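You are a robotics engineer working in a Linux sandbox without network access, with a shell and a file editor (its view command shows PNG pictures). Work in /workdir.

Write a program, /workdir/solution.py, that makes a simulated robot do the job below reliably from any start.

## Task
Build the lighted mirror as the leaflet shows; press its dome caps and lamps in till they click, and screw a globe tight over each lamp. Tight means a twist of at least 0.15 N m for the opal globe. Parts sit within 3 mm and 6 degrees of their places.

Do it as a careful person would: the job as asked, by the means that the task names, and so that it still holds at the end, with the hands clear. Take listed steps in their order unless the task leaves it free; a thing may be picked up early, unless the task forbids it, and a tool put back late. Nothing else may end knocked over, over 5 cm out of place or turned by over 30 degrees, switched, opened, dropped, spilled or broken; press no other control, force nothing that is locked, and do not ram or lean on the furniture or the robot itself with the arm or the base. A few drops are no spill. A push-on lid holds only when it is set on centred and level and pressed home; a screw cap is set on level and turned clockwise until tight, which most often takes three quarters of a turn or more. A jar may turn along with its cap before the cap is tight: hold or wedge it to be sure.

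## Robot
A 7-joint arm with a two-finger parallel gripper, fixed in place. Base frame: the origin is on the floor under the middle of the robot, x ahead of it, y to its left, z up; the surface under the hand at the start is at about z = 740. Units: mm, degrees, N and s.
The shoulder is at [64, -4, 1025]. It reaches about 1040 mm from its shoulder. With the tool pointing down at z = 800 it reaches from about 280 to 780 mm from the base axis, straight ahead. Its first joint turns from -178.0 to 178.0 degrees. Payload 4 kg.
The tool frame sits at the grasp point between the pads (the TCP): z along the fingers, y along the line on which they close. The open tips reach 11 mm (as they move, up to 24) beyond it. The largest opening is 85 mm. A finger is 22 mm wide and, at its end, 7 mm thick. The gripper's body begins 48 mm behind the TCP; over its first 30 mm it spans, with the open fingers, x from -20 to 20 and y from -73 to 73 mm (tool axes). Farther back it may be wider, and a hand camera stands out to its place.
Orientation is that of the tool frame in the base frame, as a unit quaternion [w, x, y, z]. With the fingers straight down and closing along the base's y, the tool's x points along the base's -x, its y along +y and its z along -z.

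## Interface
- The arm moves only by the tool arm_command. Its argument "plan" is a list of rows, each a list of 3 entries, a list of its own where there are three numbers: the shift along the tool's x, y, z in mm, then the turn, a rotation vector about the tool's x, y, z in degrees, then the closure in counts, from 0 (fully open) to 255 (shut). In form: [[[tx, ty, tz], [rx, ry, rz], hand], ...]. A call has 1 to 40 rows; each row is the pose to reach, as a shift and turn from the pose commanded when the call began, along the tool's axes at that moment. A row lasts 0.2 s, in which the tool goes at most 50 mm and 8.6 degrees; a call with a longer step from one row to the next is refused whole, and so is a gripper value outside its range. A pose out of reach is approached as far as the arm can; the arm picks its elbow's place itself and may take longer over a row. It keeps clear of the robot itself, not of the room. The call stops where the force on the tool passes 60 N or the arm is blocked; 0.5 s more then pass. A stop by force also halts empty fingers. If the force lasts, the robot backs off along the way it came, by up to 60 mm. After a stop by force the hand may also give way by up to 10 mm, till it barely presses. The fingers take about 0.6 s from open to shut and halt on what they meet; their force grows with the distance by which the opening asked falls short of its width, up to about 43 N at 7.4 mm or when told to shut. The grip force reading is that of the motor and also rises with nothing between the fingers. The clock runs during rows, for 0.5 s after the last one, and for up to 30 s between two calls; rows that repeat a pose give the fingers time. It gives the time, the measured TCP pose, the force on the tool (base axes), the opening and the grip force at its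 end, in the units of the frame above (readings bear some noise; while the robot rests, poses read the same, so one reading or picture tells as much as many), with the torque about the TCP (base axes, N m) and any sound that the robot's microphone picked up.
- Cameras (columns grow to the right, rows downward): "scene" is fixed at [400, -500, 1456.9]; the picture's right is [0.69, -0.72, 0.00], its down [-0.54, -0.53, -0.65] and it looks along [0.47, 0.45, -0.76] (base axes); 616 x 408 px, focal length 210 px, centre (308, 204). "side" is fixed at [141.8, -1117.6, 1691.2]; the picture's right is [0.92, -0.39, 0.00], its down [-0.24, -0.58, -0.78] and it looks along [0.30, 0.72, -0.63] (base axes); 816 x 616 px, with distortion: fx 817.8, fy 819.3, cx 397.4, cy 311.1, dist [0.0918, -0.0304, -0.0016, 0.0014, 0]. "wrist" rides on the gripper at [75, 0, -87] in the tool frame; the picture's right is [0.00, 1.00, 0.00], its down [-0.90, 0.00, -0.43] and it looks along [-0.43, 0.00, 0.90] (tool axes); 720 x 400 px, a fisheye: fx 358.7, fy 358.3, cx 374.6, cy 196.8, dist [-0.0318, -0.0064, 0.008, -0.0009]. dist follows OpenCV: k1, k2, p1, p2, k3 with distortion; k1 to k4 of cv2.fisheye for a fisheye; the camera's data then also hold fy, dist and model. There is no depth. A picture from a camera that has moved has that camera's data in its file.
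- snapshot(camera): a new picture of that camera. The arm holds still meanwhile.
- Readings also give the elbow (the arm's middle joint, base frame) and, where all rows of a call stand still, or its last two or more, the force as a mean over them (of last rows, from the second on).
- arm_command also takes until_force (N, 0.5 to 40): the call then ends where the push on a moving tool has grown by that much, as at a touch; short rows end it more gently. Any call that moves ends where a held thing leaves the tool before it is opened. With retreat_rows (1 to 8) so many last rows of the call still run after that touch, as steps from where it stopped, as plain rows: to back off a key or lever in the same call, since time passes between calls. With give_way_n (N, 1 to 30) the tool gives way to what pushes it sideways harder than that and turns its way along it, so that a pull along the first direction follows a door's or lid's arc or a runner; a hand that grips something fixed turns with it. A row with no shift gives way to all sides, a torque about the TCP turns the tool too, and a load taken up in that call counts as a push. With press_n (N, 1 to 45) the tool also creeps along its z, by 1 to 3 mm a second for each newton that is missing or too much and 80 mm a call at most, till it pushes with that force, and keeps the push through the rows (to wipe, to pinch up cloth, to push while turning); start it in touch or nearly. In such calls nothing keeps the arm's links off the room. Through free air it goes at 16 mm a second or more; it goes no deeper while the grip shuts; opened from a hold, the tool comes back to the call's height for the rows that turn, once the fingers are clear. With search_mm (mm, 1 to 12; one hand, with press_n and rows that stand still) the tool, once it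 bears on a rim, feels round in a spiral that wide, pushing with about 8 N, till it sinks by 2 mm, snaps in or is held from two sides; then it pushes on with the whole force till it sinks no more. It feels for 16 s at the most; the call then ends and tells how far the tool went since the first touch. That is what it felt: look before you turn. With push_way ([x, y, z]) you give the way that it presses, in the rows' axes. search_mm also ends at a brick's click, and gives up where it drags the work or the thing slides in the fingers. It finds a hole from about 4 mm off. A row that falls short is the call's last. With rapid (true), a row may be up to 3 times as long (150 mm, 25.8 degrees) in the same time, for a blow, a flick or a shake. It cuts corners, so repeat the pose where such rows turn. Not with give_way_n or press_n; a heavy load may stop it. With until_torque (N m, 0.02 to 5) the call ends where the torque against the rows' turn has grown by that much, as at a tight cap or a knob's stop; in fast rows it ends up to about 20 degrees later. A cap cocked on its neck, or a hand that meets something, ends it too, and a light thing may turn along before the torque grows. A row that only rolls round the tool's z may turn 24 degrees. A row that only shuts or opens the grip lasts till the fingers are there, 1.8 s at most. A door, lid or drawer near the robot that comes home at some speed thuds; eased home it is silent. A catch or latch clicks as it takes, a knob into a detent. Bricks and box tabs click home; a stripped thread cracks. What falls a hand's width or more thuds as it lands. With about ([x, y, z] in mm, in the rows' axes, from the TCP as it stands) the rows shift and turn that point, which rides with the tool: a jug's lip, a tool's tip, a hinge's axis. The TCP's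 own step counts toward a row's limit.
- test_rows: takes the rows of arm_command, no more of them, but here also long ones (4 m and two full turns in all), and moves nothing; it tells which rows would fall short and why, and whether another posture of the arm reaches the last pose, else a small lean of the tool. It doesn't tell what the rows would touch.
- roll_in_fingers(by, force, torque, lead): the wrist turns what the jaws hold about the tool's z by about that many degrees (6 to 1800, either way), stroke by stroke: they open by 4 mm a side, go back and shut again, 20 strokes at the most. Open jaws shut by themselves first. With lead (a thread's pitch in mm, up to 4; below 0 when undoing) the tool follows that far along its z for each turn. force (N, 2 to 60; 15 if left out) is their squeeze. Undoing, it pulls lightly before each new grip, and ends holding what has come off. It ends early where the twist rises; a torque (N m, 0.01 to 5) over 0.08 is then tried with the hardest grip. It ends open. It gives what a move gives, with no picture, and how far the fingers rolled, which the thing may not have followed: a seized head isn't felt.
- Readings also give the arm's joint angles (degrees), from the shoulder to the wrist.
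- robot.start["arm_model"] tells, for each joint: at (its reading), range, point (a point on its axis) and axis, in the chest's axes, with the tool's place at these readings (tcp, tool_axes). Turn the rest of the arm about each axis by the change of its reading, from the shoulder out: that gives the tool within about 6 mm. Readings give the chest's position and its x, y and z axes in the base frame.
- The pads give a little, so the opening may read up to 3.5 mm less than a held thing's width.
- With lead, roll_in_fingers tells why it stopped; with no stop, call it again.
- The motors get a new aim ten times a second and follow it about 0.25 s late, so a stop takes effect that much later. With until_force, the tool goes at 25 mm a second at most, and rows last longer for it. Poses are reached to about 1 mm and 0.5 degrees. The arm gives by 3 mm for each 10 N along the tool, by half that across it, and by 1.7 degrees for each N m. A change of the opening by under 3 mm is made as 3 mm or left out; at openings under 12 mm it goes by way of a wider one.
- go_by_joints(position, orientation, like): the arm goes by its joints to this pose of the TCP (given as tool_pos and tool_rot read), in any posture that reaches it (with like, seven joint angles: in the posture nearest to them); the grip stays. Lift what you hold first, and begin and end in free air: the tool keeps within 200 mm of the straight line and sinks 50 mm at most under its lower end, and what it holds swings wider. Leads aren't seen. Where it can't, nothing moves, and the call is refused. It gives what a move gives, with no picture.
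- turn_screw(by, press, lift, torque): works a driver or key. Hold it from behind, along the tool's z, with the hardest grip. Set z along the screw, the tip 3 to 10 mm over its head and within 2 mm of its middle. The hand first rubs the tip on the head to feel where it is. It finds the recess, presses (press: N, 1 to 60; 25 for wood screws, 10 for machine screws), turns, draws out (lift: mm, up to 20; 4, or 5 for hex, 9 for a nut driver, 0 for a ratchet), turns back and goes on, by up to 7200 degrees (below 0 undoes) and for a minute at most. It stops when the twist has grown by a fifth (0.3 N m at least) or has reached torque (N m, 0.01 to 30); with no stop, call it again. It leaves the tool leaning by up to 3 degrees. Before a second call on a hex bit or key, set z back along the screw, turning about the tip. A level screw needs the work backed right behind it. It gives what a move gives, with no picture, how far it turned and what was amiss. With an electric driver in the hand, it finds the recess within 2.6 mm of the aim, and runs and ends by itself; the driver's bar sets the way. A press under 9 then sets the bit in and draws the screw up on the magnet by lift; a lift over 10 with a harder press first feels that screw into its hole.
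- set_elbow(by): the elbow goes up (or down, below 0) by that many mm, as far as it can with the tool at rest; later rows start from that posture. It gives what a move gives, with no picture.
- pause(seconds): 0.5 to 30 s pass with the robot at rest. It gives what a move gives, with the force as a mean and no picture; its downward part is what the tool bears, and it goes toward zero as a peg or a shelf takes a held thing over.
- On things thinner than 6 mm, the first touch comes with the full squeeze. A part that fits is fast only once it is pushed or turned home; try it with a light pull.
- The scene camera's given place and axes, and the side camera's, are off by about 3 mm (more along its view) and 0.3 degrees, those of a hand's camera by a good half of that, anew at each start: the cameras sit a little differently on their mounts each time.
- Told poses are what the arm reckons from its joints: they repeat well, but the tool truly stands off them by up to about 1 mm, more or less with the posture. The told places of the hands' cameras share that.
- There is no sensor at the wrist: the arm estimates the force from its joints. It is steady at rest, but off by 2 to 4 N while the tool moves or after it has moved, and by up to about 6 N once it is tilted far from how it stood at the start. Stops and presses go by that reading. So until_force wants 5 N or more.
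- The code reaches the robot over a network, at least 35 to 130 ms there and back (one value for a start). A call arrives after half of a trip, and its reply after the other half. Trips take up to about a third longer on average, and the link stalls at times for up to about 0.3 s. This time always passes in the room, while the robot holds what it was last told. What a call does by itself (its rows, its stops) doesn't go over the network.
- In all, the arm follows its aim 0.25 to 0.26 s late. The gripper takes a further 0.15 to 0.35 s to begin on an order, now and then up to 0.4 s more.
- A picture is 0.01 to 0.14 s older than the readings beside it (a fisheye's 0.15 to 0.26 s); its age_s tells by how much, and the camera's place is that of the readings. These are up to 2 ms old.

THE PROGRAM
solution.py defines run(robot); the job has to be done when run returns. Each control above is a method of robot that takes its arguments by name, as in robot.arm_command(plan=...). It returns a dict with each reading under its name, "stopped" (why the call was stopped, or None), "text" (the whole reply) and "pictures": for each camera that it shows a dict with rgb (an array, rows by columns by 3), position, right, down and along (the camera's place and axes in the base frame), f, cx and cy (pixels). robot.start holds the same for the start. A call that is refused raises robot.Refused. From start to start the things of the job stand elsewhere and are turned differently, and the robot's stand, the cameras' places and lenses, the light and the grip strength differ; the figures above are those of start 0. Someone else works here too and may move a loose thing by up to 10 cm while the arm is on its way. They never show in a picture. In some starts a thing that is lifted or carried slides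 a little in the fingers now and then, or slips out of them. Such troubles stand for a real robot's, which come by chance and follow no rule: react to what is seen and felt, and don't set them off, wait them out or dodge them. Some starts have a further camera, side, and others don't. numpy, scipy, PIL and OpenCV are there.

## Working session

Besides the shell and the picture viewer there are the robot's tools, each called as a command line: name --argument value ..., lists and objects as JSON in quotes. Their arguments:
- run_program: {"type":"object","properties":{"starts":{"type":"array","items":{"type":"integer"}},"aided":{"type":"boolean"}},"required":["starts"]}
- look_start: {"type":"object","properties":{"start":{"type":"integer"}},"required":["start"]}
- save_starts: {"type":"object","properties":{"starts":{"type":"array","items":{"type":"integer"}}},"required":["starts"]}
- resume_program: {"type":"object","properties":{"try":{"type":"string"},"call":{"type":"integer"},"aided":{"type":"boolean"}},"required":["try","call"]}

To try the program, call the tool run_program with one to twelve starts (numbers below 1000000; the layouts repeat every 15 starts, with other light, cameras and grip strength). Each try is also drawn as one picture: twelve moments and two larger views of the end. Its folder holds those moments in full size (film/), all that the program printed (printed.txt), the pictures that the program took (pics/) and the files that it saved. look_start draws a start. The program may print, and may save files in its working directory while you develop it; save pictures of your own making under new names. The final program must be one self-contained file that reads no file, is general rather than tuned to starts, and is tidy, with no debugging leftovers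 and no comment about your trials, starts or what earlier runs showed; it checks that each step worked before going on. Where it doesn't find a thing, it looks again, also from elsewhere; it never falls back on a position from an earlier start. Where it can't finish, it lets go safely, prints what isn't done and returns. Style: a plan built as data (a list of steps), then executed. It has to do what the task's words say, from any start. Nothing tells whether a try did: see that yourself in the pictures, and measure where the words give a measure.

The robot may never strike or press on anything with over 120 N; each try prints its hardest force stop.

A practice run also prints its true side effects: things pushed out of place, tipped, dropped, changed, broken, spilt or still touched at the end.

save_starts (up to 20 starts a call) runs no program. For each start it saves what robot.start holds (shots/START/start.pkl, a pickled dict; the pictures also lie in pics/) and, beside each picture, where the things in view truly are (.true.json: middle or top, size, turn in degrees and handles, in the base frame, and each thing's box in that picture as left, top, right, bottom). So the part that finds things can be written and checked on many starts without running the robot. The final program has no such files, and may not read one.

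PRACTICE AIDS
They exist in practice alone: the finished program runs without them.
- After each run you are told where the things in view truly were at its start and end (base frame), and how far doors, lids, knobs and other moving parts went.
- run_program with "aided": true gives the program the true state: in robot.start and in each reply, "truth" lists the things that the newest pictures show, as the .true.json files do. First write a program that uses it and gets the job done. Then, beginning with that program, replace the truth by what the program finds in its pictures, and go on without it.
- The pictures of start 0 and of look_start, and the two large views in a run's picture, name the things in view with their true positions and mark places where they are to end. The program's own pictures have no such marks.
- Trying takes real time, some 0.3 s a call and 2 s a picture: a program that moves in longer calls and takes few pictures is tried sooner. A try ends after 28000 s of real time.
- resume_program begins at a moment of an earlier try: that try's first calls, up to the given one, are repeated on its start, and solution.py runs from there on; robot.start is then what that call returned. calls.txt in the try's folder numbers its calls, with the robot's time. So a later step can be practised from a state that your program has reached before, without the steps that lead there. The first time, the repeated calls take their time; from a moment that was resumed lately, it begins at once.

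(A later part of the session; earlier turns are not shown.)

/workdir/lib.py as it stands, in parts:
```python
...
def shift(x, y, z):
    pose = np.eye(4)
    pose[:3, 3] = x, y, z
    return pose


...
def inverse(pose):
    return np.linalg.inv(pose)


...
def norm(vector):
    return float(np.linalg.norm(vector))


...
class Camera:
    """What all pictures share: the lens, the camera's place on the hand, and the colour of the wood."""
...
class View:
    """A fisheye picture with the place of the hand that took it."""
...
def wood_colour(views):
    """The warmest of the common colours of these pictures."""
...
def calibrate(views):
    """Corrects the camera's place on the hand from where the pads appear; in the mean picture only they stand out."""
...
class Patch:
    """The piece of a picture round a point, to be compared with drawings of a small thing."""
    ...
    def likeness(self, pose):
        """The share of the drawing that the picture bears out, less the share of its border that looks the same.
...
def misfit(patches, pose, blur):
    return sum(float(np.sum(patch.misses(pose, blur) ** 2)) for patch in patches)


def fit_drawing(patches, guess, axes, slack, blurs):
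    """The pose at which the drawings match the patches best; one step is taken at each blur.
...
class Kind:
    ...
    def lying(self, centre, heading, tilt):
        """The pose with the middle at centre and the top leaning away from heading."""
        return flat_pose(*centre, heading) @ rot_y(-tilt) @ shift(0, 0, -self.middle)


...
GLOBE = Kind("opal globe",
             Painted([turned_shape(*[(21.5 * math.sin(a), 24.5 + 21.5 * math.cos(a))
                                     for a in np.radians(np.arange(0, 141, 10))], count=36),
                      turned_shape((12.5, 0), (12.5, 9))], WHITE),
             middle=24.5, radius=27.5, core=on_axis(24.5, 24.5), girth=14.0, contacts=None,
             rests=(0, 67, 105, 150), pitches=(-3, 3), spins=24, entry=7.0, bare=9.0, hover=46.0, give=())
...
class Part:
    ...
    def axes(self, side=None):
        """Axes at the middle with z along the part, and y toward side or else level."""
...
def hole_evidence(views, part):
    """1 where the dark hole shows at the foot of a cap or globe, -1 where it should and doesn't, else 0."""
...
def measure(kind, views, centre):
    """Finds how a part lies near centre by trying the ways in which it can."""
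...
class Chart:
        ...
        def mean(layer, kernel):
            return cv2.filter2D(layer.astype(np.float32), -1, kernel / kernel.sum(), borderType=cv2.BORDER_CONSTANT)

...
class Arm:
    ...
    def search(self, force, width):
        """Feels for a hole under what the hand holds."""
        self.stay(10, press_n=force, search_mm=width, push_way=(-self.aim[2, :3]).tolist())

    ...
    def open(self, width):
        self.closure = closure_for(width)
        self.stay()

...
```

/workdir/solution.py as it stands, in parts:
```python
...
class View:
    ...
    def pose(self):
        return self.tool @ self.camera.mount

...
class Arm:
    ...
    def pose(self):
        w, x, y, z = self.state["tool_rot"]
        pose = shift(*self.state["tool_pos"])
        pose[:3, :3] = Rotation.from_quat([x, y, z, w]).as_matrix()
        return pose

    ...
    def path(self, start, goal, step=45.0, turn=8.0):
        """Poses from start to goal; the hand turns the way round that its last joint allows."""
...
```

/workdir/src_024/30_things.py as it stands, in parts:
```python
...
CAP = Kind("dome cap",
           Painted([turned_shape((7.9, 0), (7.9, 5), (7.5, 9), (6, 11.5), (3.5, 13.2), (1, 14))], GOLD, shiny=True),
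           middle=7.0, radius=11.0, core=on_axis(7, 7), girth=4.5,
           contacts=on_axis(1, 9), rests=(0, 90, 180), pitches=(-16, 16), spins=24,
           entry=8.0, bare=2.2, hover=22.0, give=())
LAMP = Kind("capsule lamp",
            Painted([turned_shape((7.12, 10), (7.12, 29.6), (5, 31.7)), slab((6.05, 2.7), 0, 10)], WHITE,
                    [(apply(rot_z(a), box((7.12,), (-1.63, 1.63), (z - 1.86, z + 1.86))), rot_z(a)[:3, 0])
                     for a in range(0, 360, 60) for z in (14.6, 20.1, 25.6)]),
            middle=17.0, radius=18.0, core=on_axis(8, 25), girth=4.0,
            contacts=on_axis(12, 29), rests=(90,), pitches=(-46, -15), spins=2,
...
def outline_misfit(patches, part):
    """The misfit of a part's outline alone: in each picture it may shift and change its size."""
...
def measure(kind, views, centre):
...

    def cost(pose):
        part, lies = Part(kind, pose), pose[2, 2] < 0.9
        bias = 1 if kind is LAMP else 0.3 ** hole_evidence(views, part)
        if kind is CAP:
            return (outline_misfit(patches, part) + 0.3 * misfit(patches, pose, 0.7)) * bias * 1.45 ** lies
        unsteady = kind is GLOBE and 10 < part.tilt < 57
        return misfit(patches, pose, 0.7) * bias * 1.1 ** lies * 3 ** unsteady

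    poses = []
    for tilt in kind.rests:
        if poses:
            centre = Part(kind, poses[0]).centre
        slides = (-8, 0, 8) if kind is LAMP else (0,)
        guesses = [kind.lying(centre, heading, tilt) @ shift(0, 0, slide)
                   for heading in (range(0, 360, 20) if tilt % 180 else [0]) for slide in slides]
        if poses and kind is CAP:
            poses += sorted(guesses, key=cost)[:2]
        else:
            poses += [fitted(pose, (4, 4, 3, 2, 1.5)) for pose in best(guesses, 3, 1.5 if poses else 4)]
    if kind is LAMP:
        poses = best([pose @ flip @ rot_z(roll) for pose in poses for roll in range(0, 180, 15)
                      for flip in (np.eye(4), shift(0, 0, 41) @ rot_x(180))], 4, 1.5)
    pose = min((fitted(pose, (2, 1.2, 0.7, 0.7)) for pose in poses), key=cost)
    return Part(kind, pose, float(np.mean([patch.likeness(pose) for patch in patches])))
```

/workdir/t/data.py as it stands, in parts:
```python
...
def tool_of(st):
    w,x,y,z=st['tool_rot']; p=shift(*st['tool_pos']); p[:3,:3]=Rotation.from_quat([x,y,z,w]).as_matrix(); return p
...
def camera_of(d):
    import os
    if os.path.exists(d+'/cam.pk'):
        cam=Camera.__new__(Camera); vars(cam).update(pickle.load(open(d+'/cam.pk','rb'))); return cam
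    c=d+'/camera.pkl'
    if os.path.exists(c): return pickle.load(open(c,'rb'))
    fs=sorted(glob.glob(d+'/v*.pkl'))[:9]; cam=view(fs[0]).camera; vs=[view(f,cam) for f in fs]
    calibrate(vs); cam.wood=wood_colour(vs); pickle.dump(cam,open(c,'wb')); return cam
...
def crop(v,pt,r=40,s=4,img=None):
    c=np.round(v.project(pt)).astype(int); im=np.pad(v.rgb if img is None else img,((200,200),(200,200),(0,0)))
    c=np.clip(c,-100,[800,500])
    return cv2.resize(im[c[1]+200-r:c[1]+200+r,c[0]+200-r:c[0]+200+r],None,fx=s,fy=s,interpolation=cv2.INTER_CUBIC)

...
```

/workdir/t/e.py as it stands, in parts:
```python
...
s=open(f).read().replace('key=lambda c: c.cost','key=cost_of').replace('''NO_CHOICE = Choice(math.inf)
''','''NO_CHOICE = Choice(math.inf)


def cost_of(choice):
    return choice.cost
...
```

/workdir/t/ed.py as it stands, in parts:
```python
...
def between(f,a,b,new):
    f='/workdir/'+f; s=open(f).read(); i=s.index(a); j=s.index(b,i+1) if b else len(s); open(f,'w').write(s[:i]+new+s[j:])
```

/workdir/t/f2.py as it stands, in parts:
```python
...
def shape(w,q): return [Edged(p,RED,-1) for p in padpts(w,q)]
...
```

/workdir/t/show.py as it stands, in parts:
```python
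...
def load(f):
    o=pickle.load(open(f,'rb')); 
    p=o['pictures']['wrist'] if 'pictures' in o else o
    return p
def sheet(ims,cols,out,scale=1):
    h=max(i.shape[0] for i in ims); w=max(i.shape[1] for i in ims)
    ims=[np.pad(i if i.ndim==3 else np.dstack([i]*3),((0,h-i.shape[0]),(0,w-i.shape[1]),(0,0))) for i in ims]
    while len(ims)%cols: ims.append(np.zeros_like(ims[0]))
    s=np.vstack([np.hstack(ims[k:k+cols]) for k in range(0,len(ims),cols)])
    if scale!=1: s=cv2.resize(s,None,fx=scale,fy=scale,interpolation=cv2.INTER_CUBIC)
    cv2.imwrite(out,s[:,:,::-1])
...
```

View /workdir/v/ends2.png

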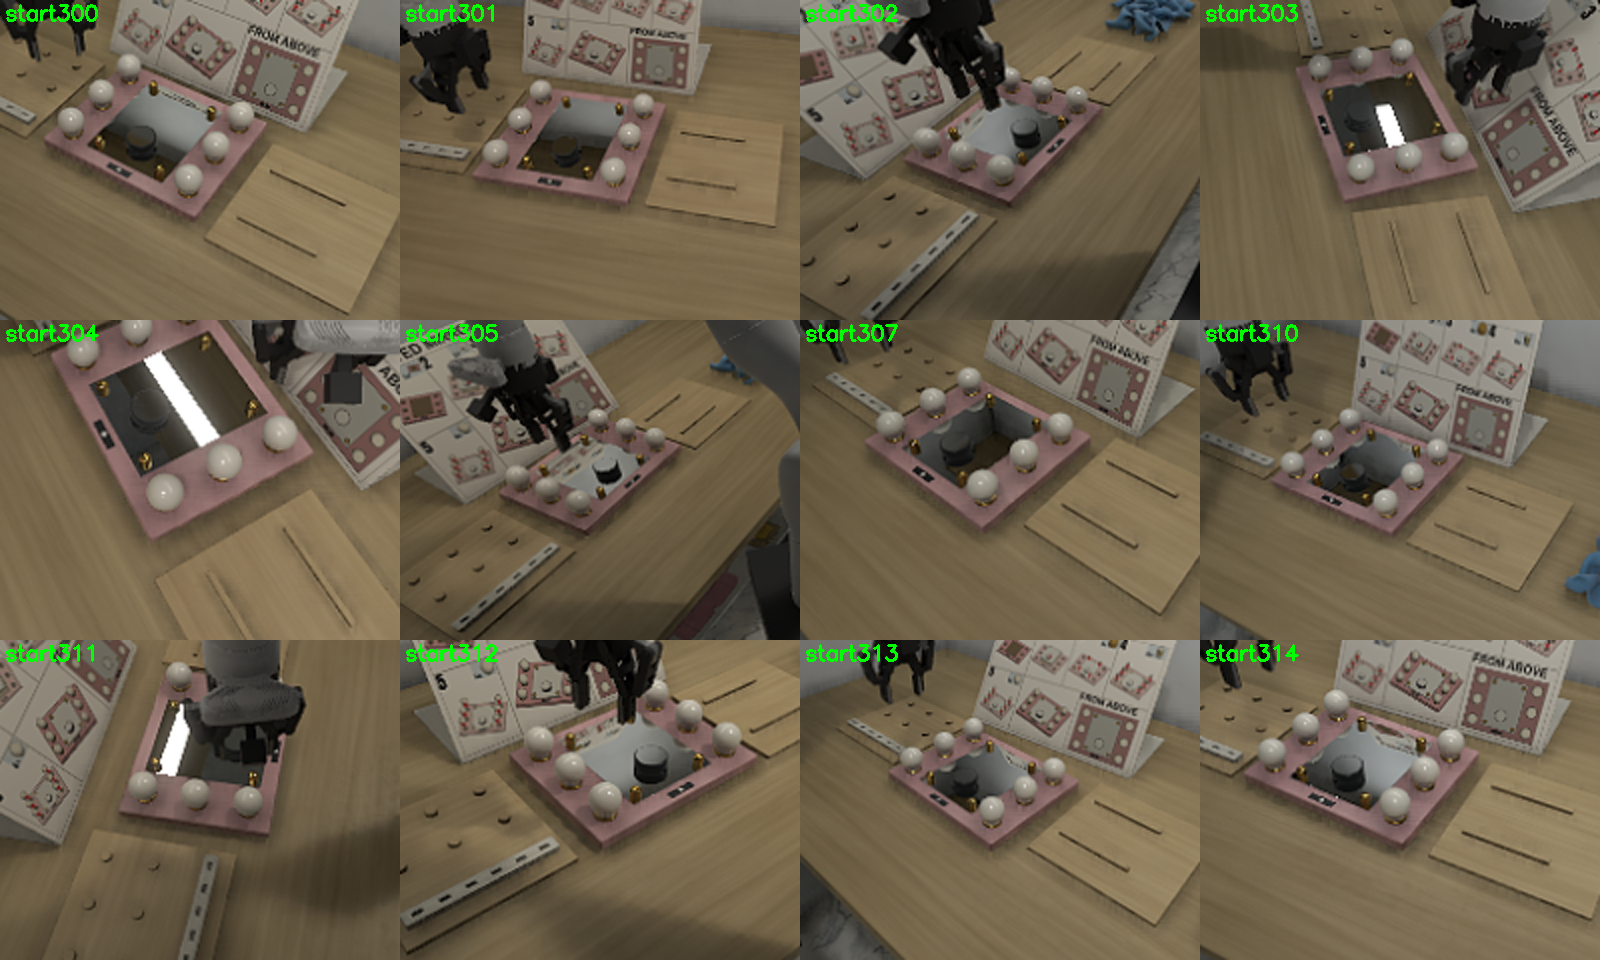

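View /workdir/v/ends.png

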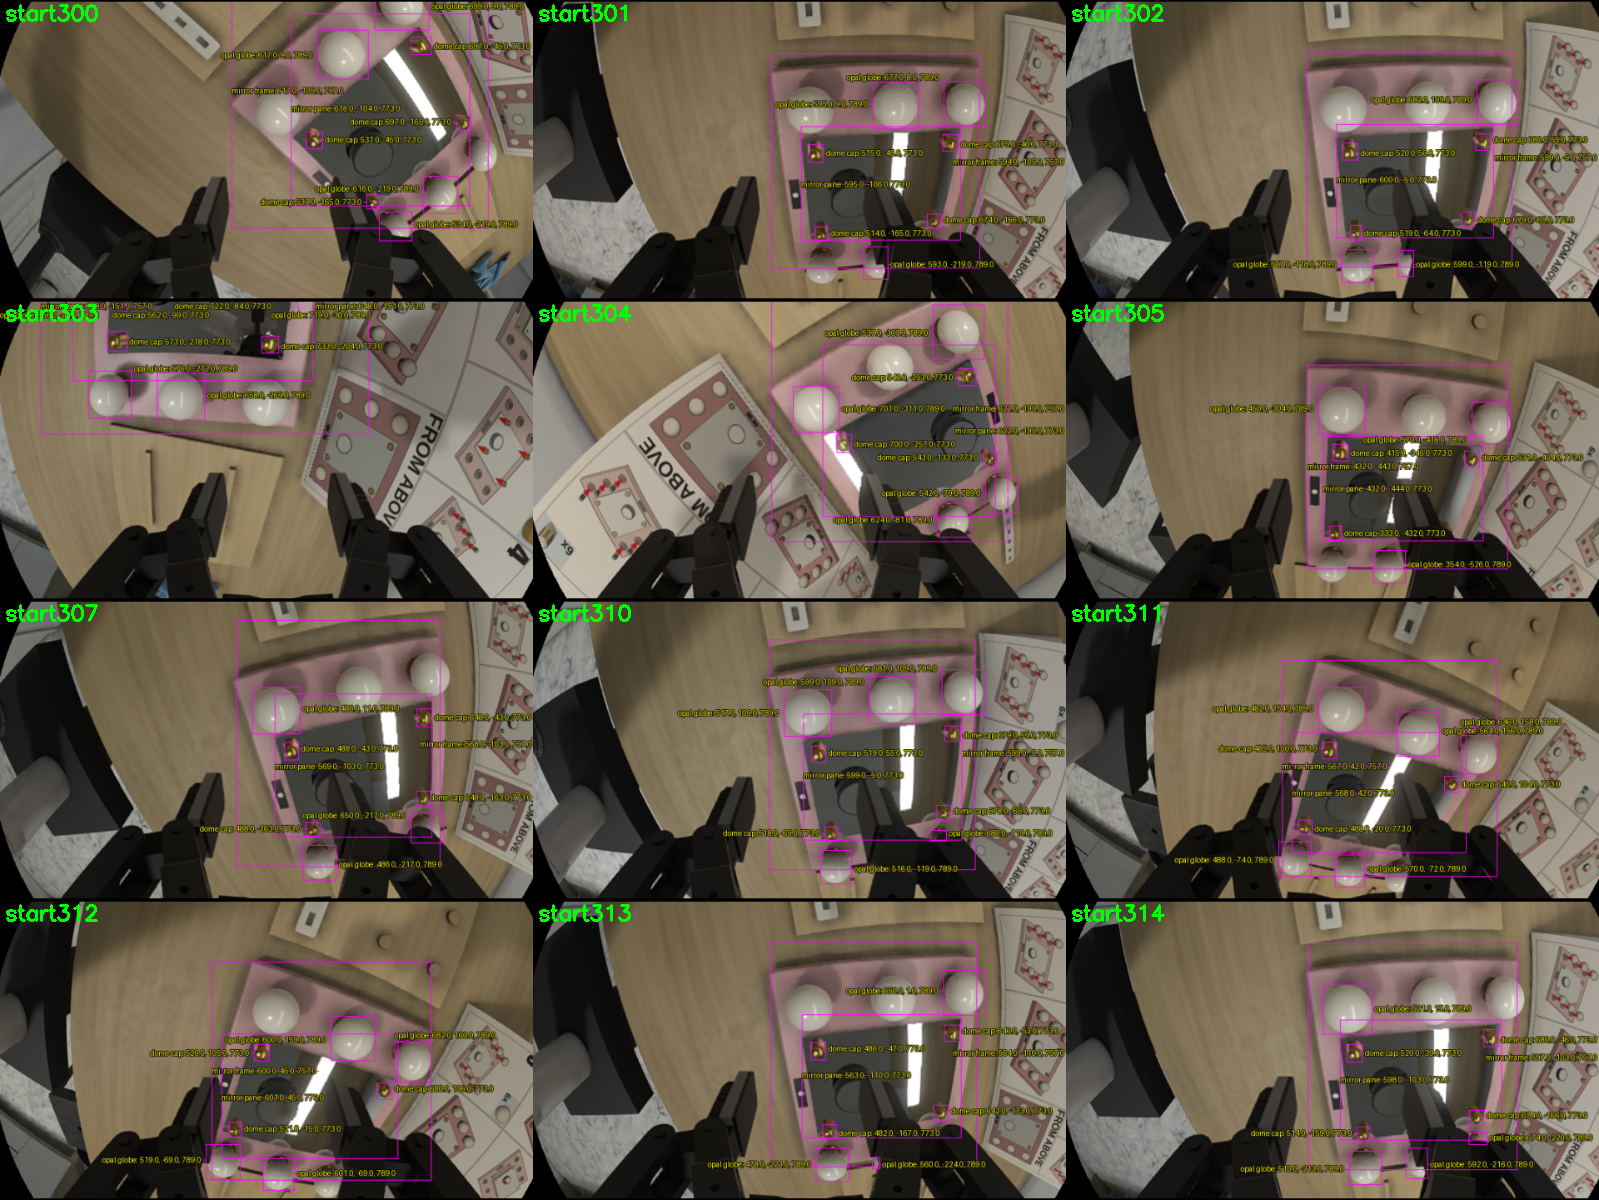

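```bash
cd /workdir && ls runs/027_start310/film && python3 - <<'P'
import cv2,glob,numpy as np
a=[cv2.imread(f) for f in sorted(glob.glob('runs/027_start310/film/*'))]
b=cv2.imread(sorted(glob.glob('runs/027_start304/film/*'))[-1])
print(a[0].shape,b.shape)
def c(im):
    h,w=im.shape[:2]; k=im.astype(float)+4; r=k[...,2]/k[...,1]; bb=k[...,0]/k[...,1]
    m=((r>1.15)&(bb>0.9)&(k[...,1]>50)).astype(np.float32); m=cv2.GaussianBlur(m,(0,0),35); y,x=np.unravel_index(m.argmax(),m.shape)
    x=int(np.clip(x,130,w-130)); y=int(np.clip(y,105,h-105))
    return cv2.resize(im[y-105:y+105,x-130:x+130],None,fx=2,fy=2,interpolation=cv2.INTER_CUBIC)
cv2.imwrite('v/a.png',np.hstack([c(a[8]),c(a[9]),c(b)]))
P
```

```text
00_0s.png
01_80s.png
02_112s.png
03_176s.png
04_273s.png
05_429s.png
06_596s.png
07_867s.png
08_1017s.png
09_1260s.png
10_1473s.png
11_1741s.png
(400, 640, 3) (400, 640, 3)
```

View /workdir/v/a.png

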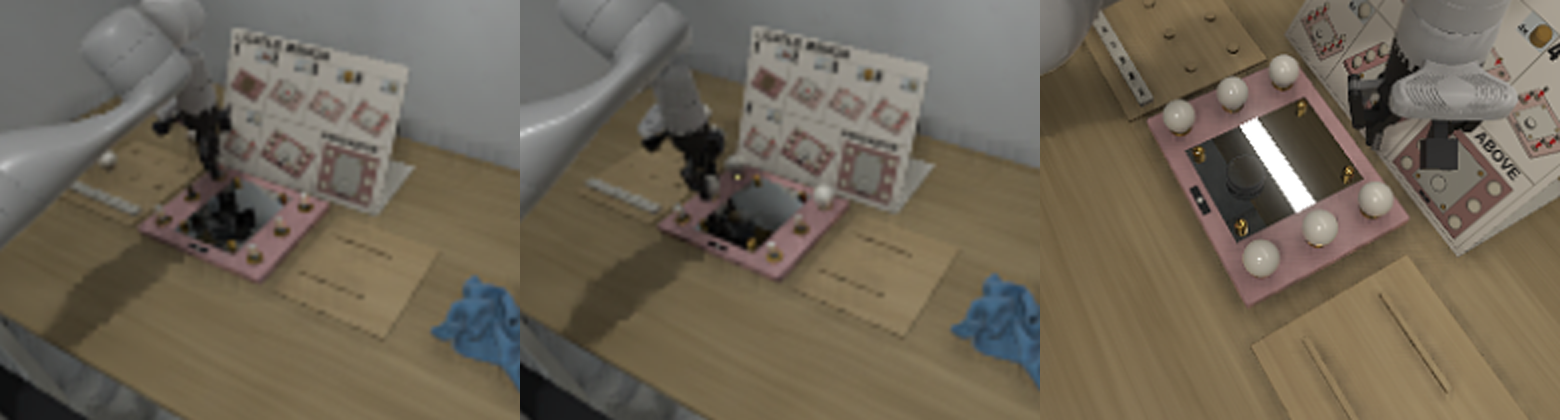

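```bash
cd /workdir && cat runs/027_start310/pics/$(ls runs/027_start310/pics | grep json | tail -1) | head -c 700; echo; cat > t/k9.py <<'P'
import json,glob,cv2,numpy as np,sys,re
def pics(d):
    out=[]
    for f in glob.glob(d+'/pics/*_wrist.json'): out.append((int(re.search(r'(\d+)_wrist',f).group(1)),f))
    return sorted(out)
def proj(j,p):
    R=np.array([j['right'],j['down'],j['along']]); q=R@(np.array(p)-j['position'])
    if q[2]<=0: return None,q
    K=np.array([[j['f'],0,j['cx']],[0,j.get('fy',j['f']),j['cy']],[0,0,1.]])
    return cv2.fisheye.projectPoints(q.reshape(1,1,3),np.zeros(3),np.zeros(3),K,np.array(j['dist'][:4],float))[0].ravel(),q
def cropat(f,p,r=70,s=2):
    j=json.load(open(f)); c,q=proj(j,p)
    if c is None or not(40<c[0]<680 and 30<c[1]<300): return None
    im=np.pad(cv2.imread(f[:-4]+'png'),((r,r),(r,r),(0,0))); x,y=c.round().astype(int)
    return cv2.resize(im[y:y+2*r,x:x+2*r],None,fx=s,fy=s,interpolation=cv2.INTER_CUBIC),np.linalg.norm(q)
if __name__=='__main__':
    d=sys.argv[1]; p=list(map(float,sys.argv[2:5])); lo,hi,far=map(int,sys.argv[5:8]); T=[]
    for n,f in pics(d):
        c=cropat(f,p,55,1.8) if lo<=n<=hi else None
        if c and c[1]<far: cv2.putText(c[0],str(n),(4,18),0,.6,(0,255,0),2); T.append(c[0])
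    T=T[-16:]
    while len(T)%8: T.append(T[0]*0)
    cv2.imwrite('v/a.png',np.vstack([np.hstack(T[i:i+8]) for i in range(0,len(T),8)]))
P
python3 t/k9.py runs/027_start310 598 -119 782 480 1000 300
```

```text
{"position": [479.5, 174.2, 932.8], "right": [0.87, 0.4932, -0.0014], "down": [0.4455, -0.7845, 0.4315], "along": [0.2117, -0.3759, -0.9021], "f": 358.7, "cx": 374.6, "cy": 196.8, "fy": 358.3, "dist": [-0.0318, -0.0064, 0.008, -0.0009], "model": "fisheye", "age_s": 0.176}
```

View /workdir/v/a.png

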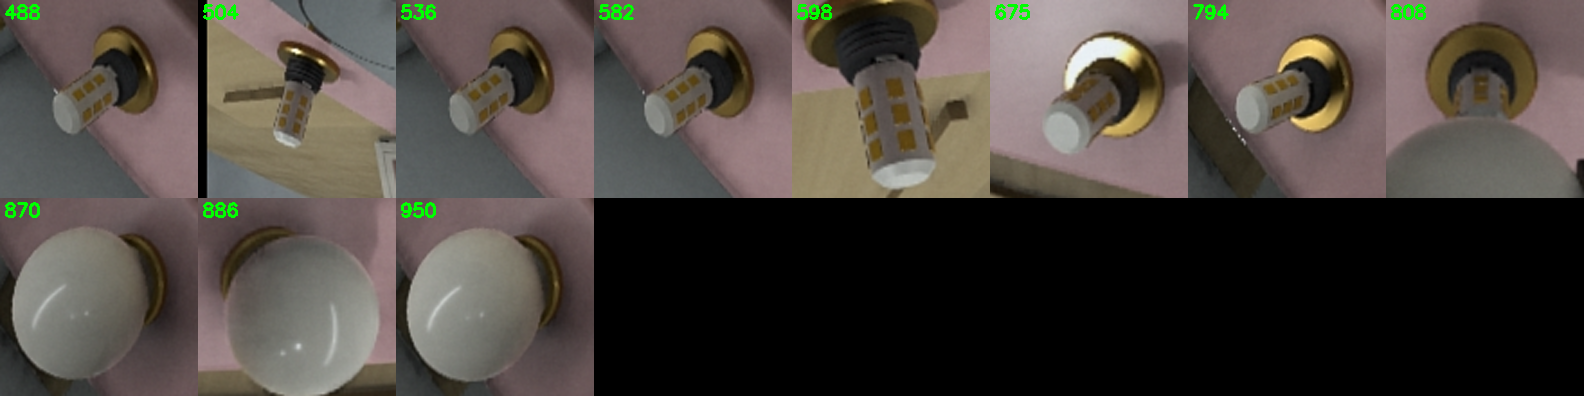

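```bash
cd /workdir && cat > t/k10.py <<'P'
from t.k9 import *
d=sys.argv[1]; lo,hi=map(int,sys.argv[2:4]); T=[]
for n,f in pics(d):
    j=json.load(open(f))
    if lo<=n<=hi and j['position'][2]<1010:
        im=cv2.imread(f[:-4]+'png')[90:400,200:550]; im=cv2.resize(im,(160,142),interpolation=cv2.INTER_AREA)
        cv2.putText(im,'%d %d,%d'%(n,*j['position'][:2]),(2,12),0,.42,(0,255,0),1); T.append(im)
T=T[-60:]
while len(T)%10: T.append(T[0]*0)
cv2.imwrite('v/a.png',np.vstack([np.hstack(T[i:i+10]) for i in range(0,len(T),10)]))
P
python3 -m t.k10 runs/027_start314 690 1100
```

```text
(no output)
```

View /workdir/v/a.png

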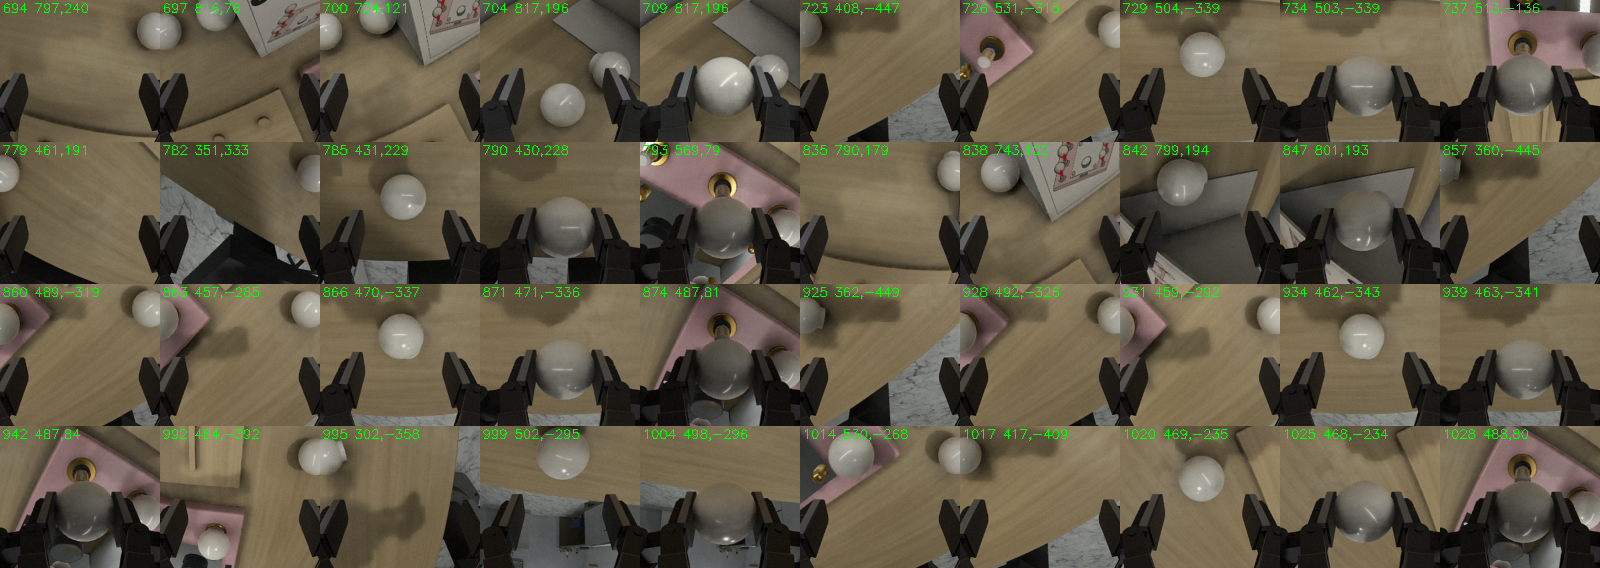

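```bash
cd /workdir && sed -n 1,134p src/20_camera.py | grep -vE '^\s*$' | head -75; grep -n "def misfit" -A12 src/25_fitting.py; grep -n "def likeness" -A14 src/25_fitting.py; cat runs/027_start314/pics/000_wrist.json; ls runs/027_start314/pics | head -8
```

```text
# ---------------------------------------------------------------- the hand's camera
class Camera:
    """What all pictures share: the lens, the camera's place on the hand, and the colour of the wood."""
    def __init__(self, picture, tool):
        u, _, vt = np.linalg.svd(np.column_stack([picture[k] for k in ("right", "down", "along")]))
        told = shift(*picture["position"])
        told[:3, :3] = u @ vt
        self.mount = inverse(tool) @ told
        self.focal = np.array([picture["f"], picture["fy"]])
        self.centre = np.array([picture["cx"], picture["cy"]])
        self.distortion = picture["dist"]
        self.wood = np.ones(2, np.float32)
class View:
    """A fisheye picture with the place of the hand that took it."""
    def __init__(self, camera, rgb, tool, width):
        self.camera, self.rgb, self.tool, self.width = camera, np.ascontiguousarray(rgb), tool, width
        self.mirror = None      # the height of the mirror under the thing looked at
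        self.plain = False      # whether white things show as blank silhouettes
    @property
    def pose(self):
        return self.tool @ self.camera.mount
    @property
    def eye(self):
        return self.pose[:3, 3]
    def project(self, points):
        pose, k = self.pose, self.camera.distortion
        local = (np.asarray(points, float) - pose[:3, 3]) @ pose[:3, :3]
        radius = np.hypot(local[..., 0], local[..., 1]) + 1e-9
        angle = np.arctan2(radius, local[..., 2])
        square = np.minimum(angle, 1.3) ** 2
        bent = angle * (1 + square * (k[0] + square * (k[1] + square * (k[2] + square * k[3]))))
        return local[..., :2] * (bent / radius)[..., None] * self.camera.focal + self.camera.centre
    @cached_property
    def colour(self):
        """Red and blue over green: shade and exposure drop out."""
        smooth = cv2.GaussianBlur(self.rgb.astype(np.float32), (0, 0), 0.6) + 4
        return smooth[..., ::2] / smooth[..., 1:2]
    @cached_property
    def tint(self):
        """How much more red and blue than the wood each pixel holds."""
        return self.colour / self.camera.wood - 1
    @cached_property
    def light(self):
        """How bright each pixel is beside the rest of the picture."""
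        green = self.rgb[..., 1].astype(np.float32)
        return green / np.percentile(green[self.clear > 0], 60)
    @cached_property
    def clear(self):
        """1 where the picture shows the room, 0 on the fingers and outside the lens."""
        height, width = self.rgb.shape[:2]
        rows, columns = np.mgrid[:height, :width]
        (cx, cy), focal = self.camera.centre, self.camera.focal[0]
        mask = ((np.hypot(columns - cx, rows - cy) < LENS_RADIUS * focal) & (rows < cy + PALM_ROW * focal))
        mask = mask.astype(np.uint8)
        for piece in finger_pieces(self.width):
            self.paint(mask, apply(self.tool, piece), 0, margin=2)
        mask[[0, 1, -2, -1]] = mask[:, [0, 1, -2, -1]] = 0
        return mask
    def paint(self, image, points, value, margin=0):
        """Fills the outline of a convex body."""
        hull = np.round(cv2.convexHull(self.project(points).astype(np.float32))).astype(np.int32)
        cv2.fillConvexPoly(image, hull, value)
        if margin:
            cv2.polylines(image, [hull], True, value, 2 * margin)
    def without(self, bodies):
        """This view with the outlines of convex bodies left out."""
        view = copy.copy(self)
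        view.tint, view.clear = self.tint, self.clear.copy()
        for body in bodies:
            self.paint(view.clear, body, 0, margin=2)
        return view
    def silhouettes(self, share, gaps):
        """This view with white things plain white and all else ground; share tells how white each pixel is."""
        view, white, to_pink = copy.copy(self), np.float32(WHITE), np.subtract(PINK, WHITE, dtype=np.float32)
        pink = (1.5 * (self.tint - white) @ to_pink / norm(to_pink) ** 2 - 0.25) * (self.tint[..., 1] > 0.05)
174:def misfit(patches, pose, blur):
175-    return sum(float(np.sum(patch.misses(pose, blur) ** 2)) for patch in patches)
176-
177-
178-def fit_drawing(patches, guess, axes, slack, blurs):
179-    """The pose at which the drawings match the patches best; one step is taken at each blur.
180-
181-    slack tells how far the thing may be from the guess, along and about the given axes.
182-    """
183-    six, slack, inner = np.zeros(6), np.asarray(slack, float), inverse(axes) @ guess
184-    free = np.flatnonzero(slack)
185-    for blur in blurs:
186-        def misses(values):
157:    def likeness(self, pose):
158-        """The share of the drawing that the picture bears out, less the share of its border that looks the same.
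159-
160-        Where the thing and its marks blend to the wood's colour, nothing is borne out or belied.
161-        """
162-        cover, marks = self.draw(pose)
163-        limit, clear = 0.07 + 0.25 * abs(self.shape.tint[1]), self.clear[..., 0] > 0
164-        blend = cv2.GaussianBlur((1 - marks) * np.float32(self.shape.tint) + marks * np.float32(YELLOW), (0, 0), 0.7)
165-        telling = (cover[..., 0] > 0.8) & (np.linalg.norm(blend, axis=-1) > limit)
166-        inside, touched = telling & clear, cover[..., 0] > 0.02
167-        border = clear & ~touched & ndimage.binary_dilation(touched, iterations=3)
168-        fits = np.linalg.norm(self.misses(pose, 0.7).reshape(self.size, self.size, 2), axis=-1) < limit
169-        same = np.linalg.norm(self.tint - self.shape.tint, axis=-1) < limit
170-        area = max(inside.sum(), 0.35 * telling.sum(), 30)
171-        return (fits & inside).sum() / area - 0.6 * (same & border).sum() / max(border.sum(), 1)
{"position": [401.6, -261.1, 1122.1], "right": [-0.0009, 1.0, 0.0016], "down": [0.9037, 0.0002, 0.4282], "along": [0.4282, 0.0018, -0.9037], "f": 358.7, "cx": 374.6, "cy": 196.8, "fy": 358.3, "dist": [-0.0318, -0.0064, 0.008, -0.0009], "model": "fisheye", "age_s": 0.23}000_scene.json
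000_scene.png
000_side.json
000_side.png
000_wrist.json
000_wrist.png
004_wrist.json
004_wrist.png
```

save_starts --starts '[314,307,312]'

```text
shots/314: start.pkl, pics/000_scene.true.json, pics/000_wrist.true.json, pics/000_side.true.json
shots/307: start.pkl, pics/000_scene.true.json, pics/000_wrist.true.json, pics/000_side.true.json
shots/312: start.pkl, pics/000_scene.true.json, pics/000_wrist.true.json, pics/000_side.true.json
```

```bash
cd /workdir && cat > t/k11.py <<'P'
from t.data import *
from t.k9 import pics
import json
class Replay:
    def __init__(s,run,n):
        st=pickle.load(open('shots/%d/start.pkl'%n,'rb')); s.cam=Camera(st['pictures']['wrist'],tool_of(st)); s.told=s.cam.mount.copy()
        s.P=dict(pics('runs/%s_start%d'%(run,n))); ks=[k for k in sorted(s.P) if k>0]
        s.survey=[s.view(k) for k in ks[1:13]]; calibrate(s.survey); s.cam.wood=wood_colour(s.survey)
    def view(s,k,width=85.2):
        j=json.load(open(s.P[k])); u,_,vt=np.linalg.svd(np.column_stack([j[x] for x in('right','down','along')])); c=shift(*j['position']); c[:3,:3]=u@vt
        return View(s.cam,cv2.imread(s.P[k][:-4]+'png')[:,:,::-1],c@inverse(s.told),width)
if __name__=='__main__':
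    R=Replay('027',314); ims=[]
    for ks,h in (((857,860,863),866),((925,928,931),934)):
        vs=[R.view(k) for k in ks]; c=R.view(h).tool[:3,3]-[0,0,59]
        for n in (2,3):
            p=measure(GLOBE,vs[:n],c); print(ks,n,c,p.centre,round(p.tilt),round(p.likeness,2))
        pat=[Patch(v,GLOBE.look,p.centre,39.5) for v in vs]
        for t in (0,67):
            L=[GLOBE.lying(p.centre,hd,t) for hd in range(0,360,20)][:1 if t==0 else 99]
            q=min(L,key=lambda q:misfit(pat,q,1.5)); 
            for bl in ((4,4,3,2,1.5),(2,1.2,.7,.7)): q=fit_drawing(pat,q,Part(GLOBE,q).axes(),(4,6,6,20*(t>0),20*(t>0),0),bl)
            Q=Part(GLOBE,q); print('  ',t,round(Q.tilt),round(misfit(pat,q,.7),2),hole_evidence(vs,Q),[round(x.likeness(q),2) for x in pat],Q.centre)
        for v in vs+[R.view(h,61)]: ims.append(crop(v,p.centre,66,1.5))
    sheet(ims,8,'v/a.png')
P
timeout 300 python3 -m t.k11
```

```text
(857, 860, 863) 2 [ 394.79 -337.27  764.34] [ 394.88 -336.36  763.89] 0 0.94
(857, 860, 863) 3 [ 394.79 -337.27  764.34] [ 394.76 -336.45  764.1 ] 0 0.94
   0 0 101.65 0 [np.float64(0.88), np.float64(1.0), np.float64(0.95)] [ 394.76 -336.45  764.1 ]
   67 66 95.78 0 [np.float64(1.0), np.float64(1.0), np.float64(1.0)] [ 395.35 -336.14  764.1 ]
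(925, 928, 931) 2 [ 387.77 -342.14  764.58] [ 387.86 -342.28  764.37] 0 0.93
(925, 928, 931) 3 [ 387.77 -342.14  764.58] [ 387.7  -342.27  764.4 ] 0 0.95
   0 0 103.94 0 [np.float64(0.87), np.float64(1.0), np.float64(0.98)] [ 387.7  -342.27  764.4 ]
   67 66 101.65 0 [np.float64(0.97), np.float64(1.0), np.float64(1.0)] [ 388.34 -341.98  764.63]
```

View /workdir/v/a.png

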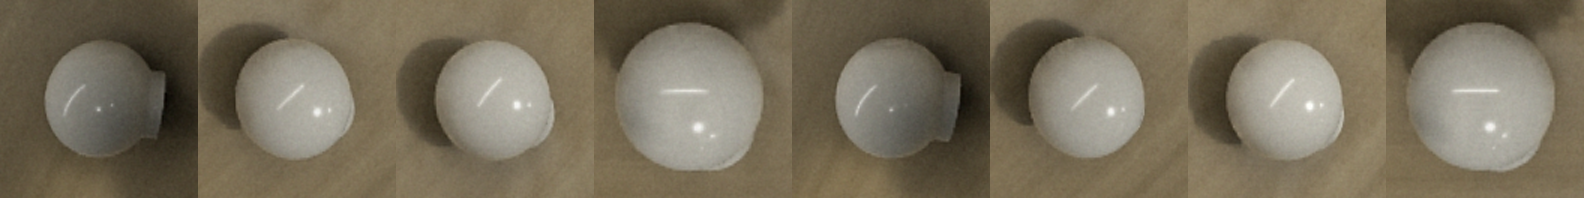

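```bash
cd /workdir && nproc && cat > t/k12.py <<'P'
from t.data import *
from multiprocessing import Pool
def both(vs,c):
    p=measure(GLOBE,vs,c); pat=[Patch(v,GLOBE.look,p.centre,39.5) for v in vs]; out=[]
    for t in GLOBE.rests:
        L=[GLOBE.lying(p.centre,hd,t) for hd in range(0,360,20)][:1 if t==0 else 99]
        for q in sorted(L,key=lambda q:misfit(pat,q,1.5))[:2]:
            for bl in ((4,4,3,2,1.5),(2,1.2,.7,.7)):
                lies=q[2,2]<.9; q=fit_drawing(pat,q,Part(GLOBE,q).axes(),(4,6,6,20*lies,20*lies,0),bl)
            Q=Part(GLOBE,q); out.append((Q.tilt,misfit(pat,q,.7),hole_evidence(vs,Q),float(np.mean([x.likeness(q) for x in pat]))))
    return p.tilt,p.likeness,out
def one(d):
    res=[]
    try: cam=camera_of(d)
    except Exception: return res
    groups=[]; last=None
    for f in sorted(glob.glob(d+'/v*.pkl')):
        t=pickle.load(open(f,'rb'))['tag']
        if t.startswith('part globe'):
            if t!=last: groups.append((t,[]))
            groups[-1][1].append(f)
        last=t
    for t,g in groups:
        if len(g)<2: continue
        c=np.array(list(map(float,t.split()[2:]))); trs=[x for x in pickle.load(open(g[-1],'rb'))['truth'] or [] if 'globe' in x['name']]
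        if not trs: continue
        tr=min(trs,key=lambda x:norm(x['centre']-c))
        if norm((tr['centre']-c)[:2])>25: continue
        vs=[view(f,cam) for f in g[:3]]
        res.append((d[5:],t,len(vs),tr['tilt'])+both(vs,np.array(tr['centre'])+[0,0,1.5]))
    return res
if __name__=='__main__':
    ds=sorted(glob.glob('runs/02[2356]_start*'))
    with Pool(4) as p: R=sum(p.map(one,ds,1),[])
    from t.k11 import Replay
    r=Replay('027',314)
    for ks,h in (((857,860,863),866),((925,928,931),934)):
        for n in (2,3): R.append(('027_314',str(ks),n,67)+both([r.view(k) for k in ks[:n]],r.view(h).tool[:3,3]-[0,0,59]))
    pickle.dump(R,open('v/k12.pk','wb')); print(len(R))
P
OMP_NUM_THREADS=1 timeout 570 python3 -m t.k12
```

```text
2
```

```bash
cd /workdir && sed -i 's/with Pool(4) as p: R=sum(p.map(one,ds,1),\[\])/R=[]\n    with Pool(2) as p:\n        for x in p.imap_unordered(one,ds[::-1]): R+=x; pickle.dump(R,open("v\/k12.pk","wb")); print(len(R),flush=True)/' t/k12.py && sed -i 's/^from multiprocessing import Pool/from multiprocessing import Pool\ncv2.setNumThreads(0)/' t/k12.py && OMP_NUM_THREADS=1 OPENBLAS_NUM_THREADS=1 timeout 1500 python3 -m t.k12 | tail -3
```

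```text
246
251
255
```

```bash
cd /workdir && cat > t/k13.py <<'P'
import pickle,numpy as np
R=pickle.load(open('v/k12.pk','rb')); R=[r for r in R if max(o[3] for o in r[6])>.75]; print(len(R),sum(r[3]>10 for r in R))
def pick(out,b,k): return min(out,key=lambda o:o[1]*0.3**o[2]*b**(o[0]>25.8)*3**(10<o[0]<57)*(1+k*(1-o[3])))
for b in (1.0,1.03,1.05,1.1):
  for k in (0,1,2,3,5):
    w=[(r[3]>10,abs(pick(r[6],b,k)[0]-r[3])>20) for r in R]; print(b,k,'upright wrong',sum(not a and c for a,c in w),'lying wrong',sum(a and c for a,c in w))
rows=[]
for r in R:
    u=[o for o in r[6] if o[0]<10]; l=[o for o in r[6] if o[0]>=57]
    if not u or not l: continue
    u=min(u,key=lambda o:o[1]); l=min(l,key=lambda o:o[1]*.3**o[2]); rows.append((round(l[1]*.3**l[2]/(u[1]*.3**u[2]),3),round(l[3]-u[3],3),round(u[3],2),r[3],r[0],r[2]))
print('upright, nearest to lying:'); [print(x) for x in sorted(x for x in rows if x[3]<10)[:8]]; print(sorted(x[1] for x in rows if x[3]<10)[-8:])
print('lying, nearest to upright:'); [print(x) for x in sorted(x for x in rows if x[3]>=10)[-10:]]
P
python3 t/k13.py
```

```text
231 28
1.0 0 upright wrong 13 lying wrong 0
1.0 1 upright wrong 4 lying wrong 1
1.0 2 upright wrong 1 lying wrong 1
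1.0 3 upright wrong 1 lying wrong 1
1.0 5 upright wrong 1 lying wrong 1
1.03 0 upright wrong 0 lying wrong 3
1.03 1 upright wrong 0 lying wrong 1
1.03 2 upright wrong 0 lying wrong 1
1.03 3 upright wrong 1 lying wrong 1
1.03 5 upright wrong 1 lying wrong 1
1.05 0 upright wrong 0 lying wrong 3
1.05 1 upright wrong 0 lying wrong 1
1.05 2 upright wrong 0 lying wrong 1
1.05 3 upright wrong 0 lying wrong 1
1.05 5 upright wrong 1 lying wrong 1
1.1 0 upright wrong 0 lying wrong 6
1.1 1 upright wrong 0 lying wrong 3
1.1 2 upright wrong 0 lying wrong 1
1.1 3 upright wrong 0 lying wrong 1
1.1 5 upright wrong 0 lying wrong 1
upright, nearest to lying:
(np.float64(0.981), -0.042, 0.9, 0, '022_start54', 2)
(np.float64(0.982), -0.042, 0.9, 0, '022_start57', 2)
(np.float64(0.985), -0.023, 0.89, 0, '022_start52', 2)
(np.float64(0.989), -0.031, 0.87, 0, '023_start60', 3)
(np.float64(0.99), -0.02, 0.9, 0, '022_start59', 2)
(np.float64(0.99), 0.009, 0.96, 0, '025_start201', 2)
(np.float64(0.992), -0.007, 0.87, 0, '023_start46', 2)
(np.float64(0.993), -0.004, 0.9, 0, '023_start66', 2)
[0.0, -0.0, 0.0, 0.0, -0.0, 0.001, 0.001, 0.009]
lying, nearest to upright:
(np.float64(0.89), 0.078, 0.91, 67, '022_start58', 2)
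(np.float64(0.895), 0.09, 0.88, 67, '026_start254', 2)
(np.float64(0.898), 0.055, 0.93, 67, '026_start239', 2)
(np.float64(0.907), 0.072, 0.92, 66, '022_start59', 2)
(np.float64(0.915), 0.078, 0.92, 67, '022_start59', 2)
(np.float64(0.934), 0.06, 0.94, 67, '027_314', 2)
(np.float64(0.941), 0.056, 0.94, 67, '027_314', 3)
(np.float64(0.977), 0.04, 0.95, 67, '027_314', 3)
(np.float64(0.979), 0.048, 0.93, 67, '027_314', 2)
(np.float64(0.994), 0.016, 0.83, 90, '022_start58', 2)
```

```bash
cd /workdir && python3 - <<'P'
import sys; sys.path.insert(0,'.')
from t.ed import *
f='src/30_things.py'
between(f,"    def cost(pose):","    poses = []",'''    def likeness(pose):
        return float(np.mean([patch.likeness(pose) for patch in patches]))

    def cost(pose):
        part, lies, miss = Part(kind, pose), pose[2, 2] < 0.9, misfit(patches, pose, 0.7)
        if kind is LAMP:
            return miss
        bias = 0.3 ** hole_evidence(views, part)
        if kind is CAP:
            return (outline_misfit(patches, part) + 0.3 * miss) * bias * 1.45 ** lies
        unsteady = 10 < part.tilt < 57
        return miss * (3 - 2 * likeness(pose)) * bias * 1.05 ** lies * 3 ** unsteady

''')
sub(f,"return Part(kind, pose, float(np.mean([patch.likeness(pose) for patch in patches])))","return Part(kind, pose, likeness(pose))")
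P
./mk.sh; cp final_027.py solution.py; timeout 200 python3 -m t.k11 | grep '^('
python3 - <<'P'
from t.k9 import *
for s in (307,312):
    print(s,' '.join('%d:%d,%d'%(n,j['position'][0]/10,j['position'][1]/10) for n,f in pics('runs/027_start%d'%s) for j in [json.load(open(f))] if 170<n<800 and j['position'][2]<900)[:1300])
P
```

```text
(857, 860, 863) 2 [ 394.79 -337.27  764.34] [ 395.42 -335.94  763.65] 67 1.0
(857, 860, 863) 3 [ 394.79 -337.27  764.34] [ 395.34 -336.12  764.08] 66 1.0
(925, 928, 931) 2 [ 387.77 -342.14  764.58] [ 388.4  -341.96  764.42] 67 0.98
(925, 928, 931) 3 [ 387.77 -342.14  764.58] [ 388.33 -341.98  764.64] 66 0.99
307 175:46,-23 181:46,-23 199:48,-33 205:48,-33 225:74,13 230:74,13 257:58,-10 273:49,24 279:49,24 304:56,-8 352:54,-9 401:51,12 449:52,-9 466:58,26 471:58,26 487:37,-40 492:37,-40 508:37,-40 513:37,-40 533:37,-40 539:37,-40 554:36,-40 559:36,-40 580:36,-40 585:36,-40 601:37,-40 606:37,-40 673:57,-8
312 171:44,39 177:44,38 203:63,5 219:50,46 225:50,46 252:62,28 268:49,6 292:50,29 297:50,29 314:50,29 319:50,29 340:49,27 346:49,27 361:50,29 367:50,29 388:50,29 393:50,29 408:50,29 414:50,29 470:50,29 475:50,29 491:50,29 496:50,29 511:50,29 516:50,29 537:50,29 542:50,29 558:49,28 563:49,28 593:62,6 608:70,23 613:70,23 630:50,29 635:50,29 651:50,29 656:50,29 686:55,28 702:56,28 773:50,28 778:50,28
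```

```bash
cd /workdir && cat > t/k14.py <<'P'
from t.k9 import *
T=[]
for s,ks in ((307,(466,471,487,492,508,513,533,539,554,559,580,585,601,606)),(312,(292,297,314,319,340,346,361,367,388,393,408,414,470,475,491,496,511,516,537,542,558,563))):
    P=dict(pics('runs/027_start%d'%s))
    for n in ks:
        im=cv2.imread(P[n][:-4]+'png'); k=ks.index(n)%2
        im=im[205:355,300:450] if k else im[130:280,300:450]; im=cv2.resize(im,(133,133),interpolation=cv2.INTER_AREA); cv2.putText(im,'%d %d'%(s,n),(2,12),0,.42,(0,255,0),1); T.append(im)
while len(T)%12: T.append(T[0]*0)
cv2.imwrite('v/a.png',np.vstack([np.hstack(T[i:i+12]) for i in range(0,len(T),12)]))
P
python3 -m t.k14
```

```text
(no output)
```

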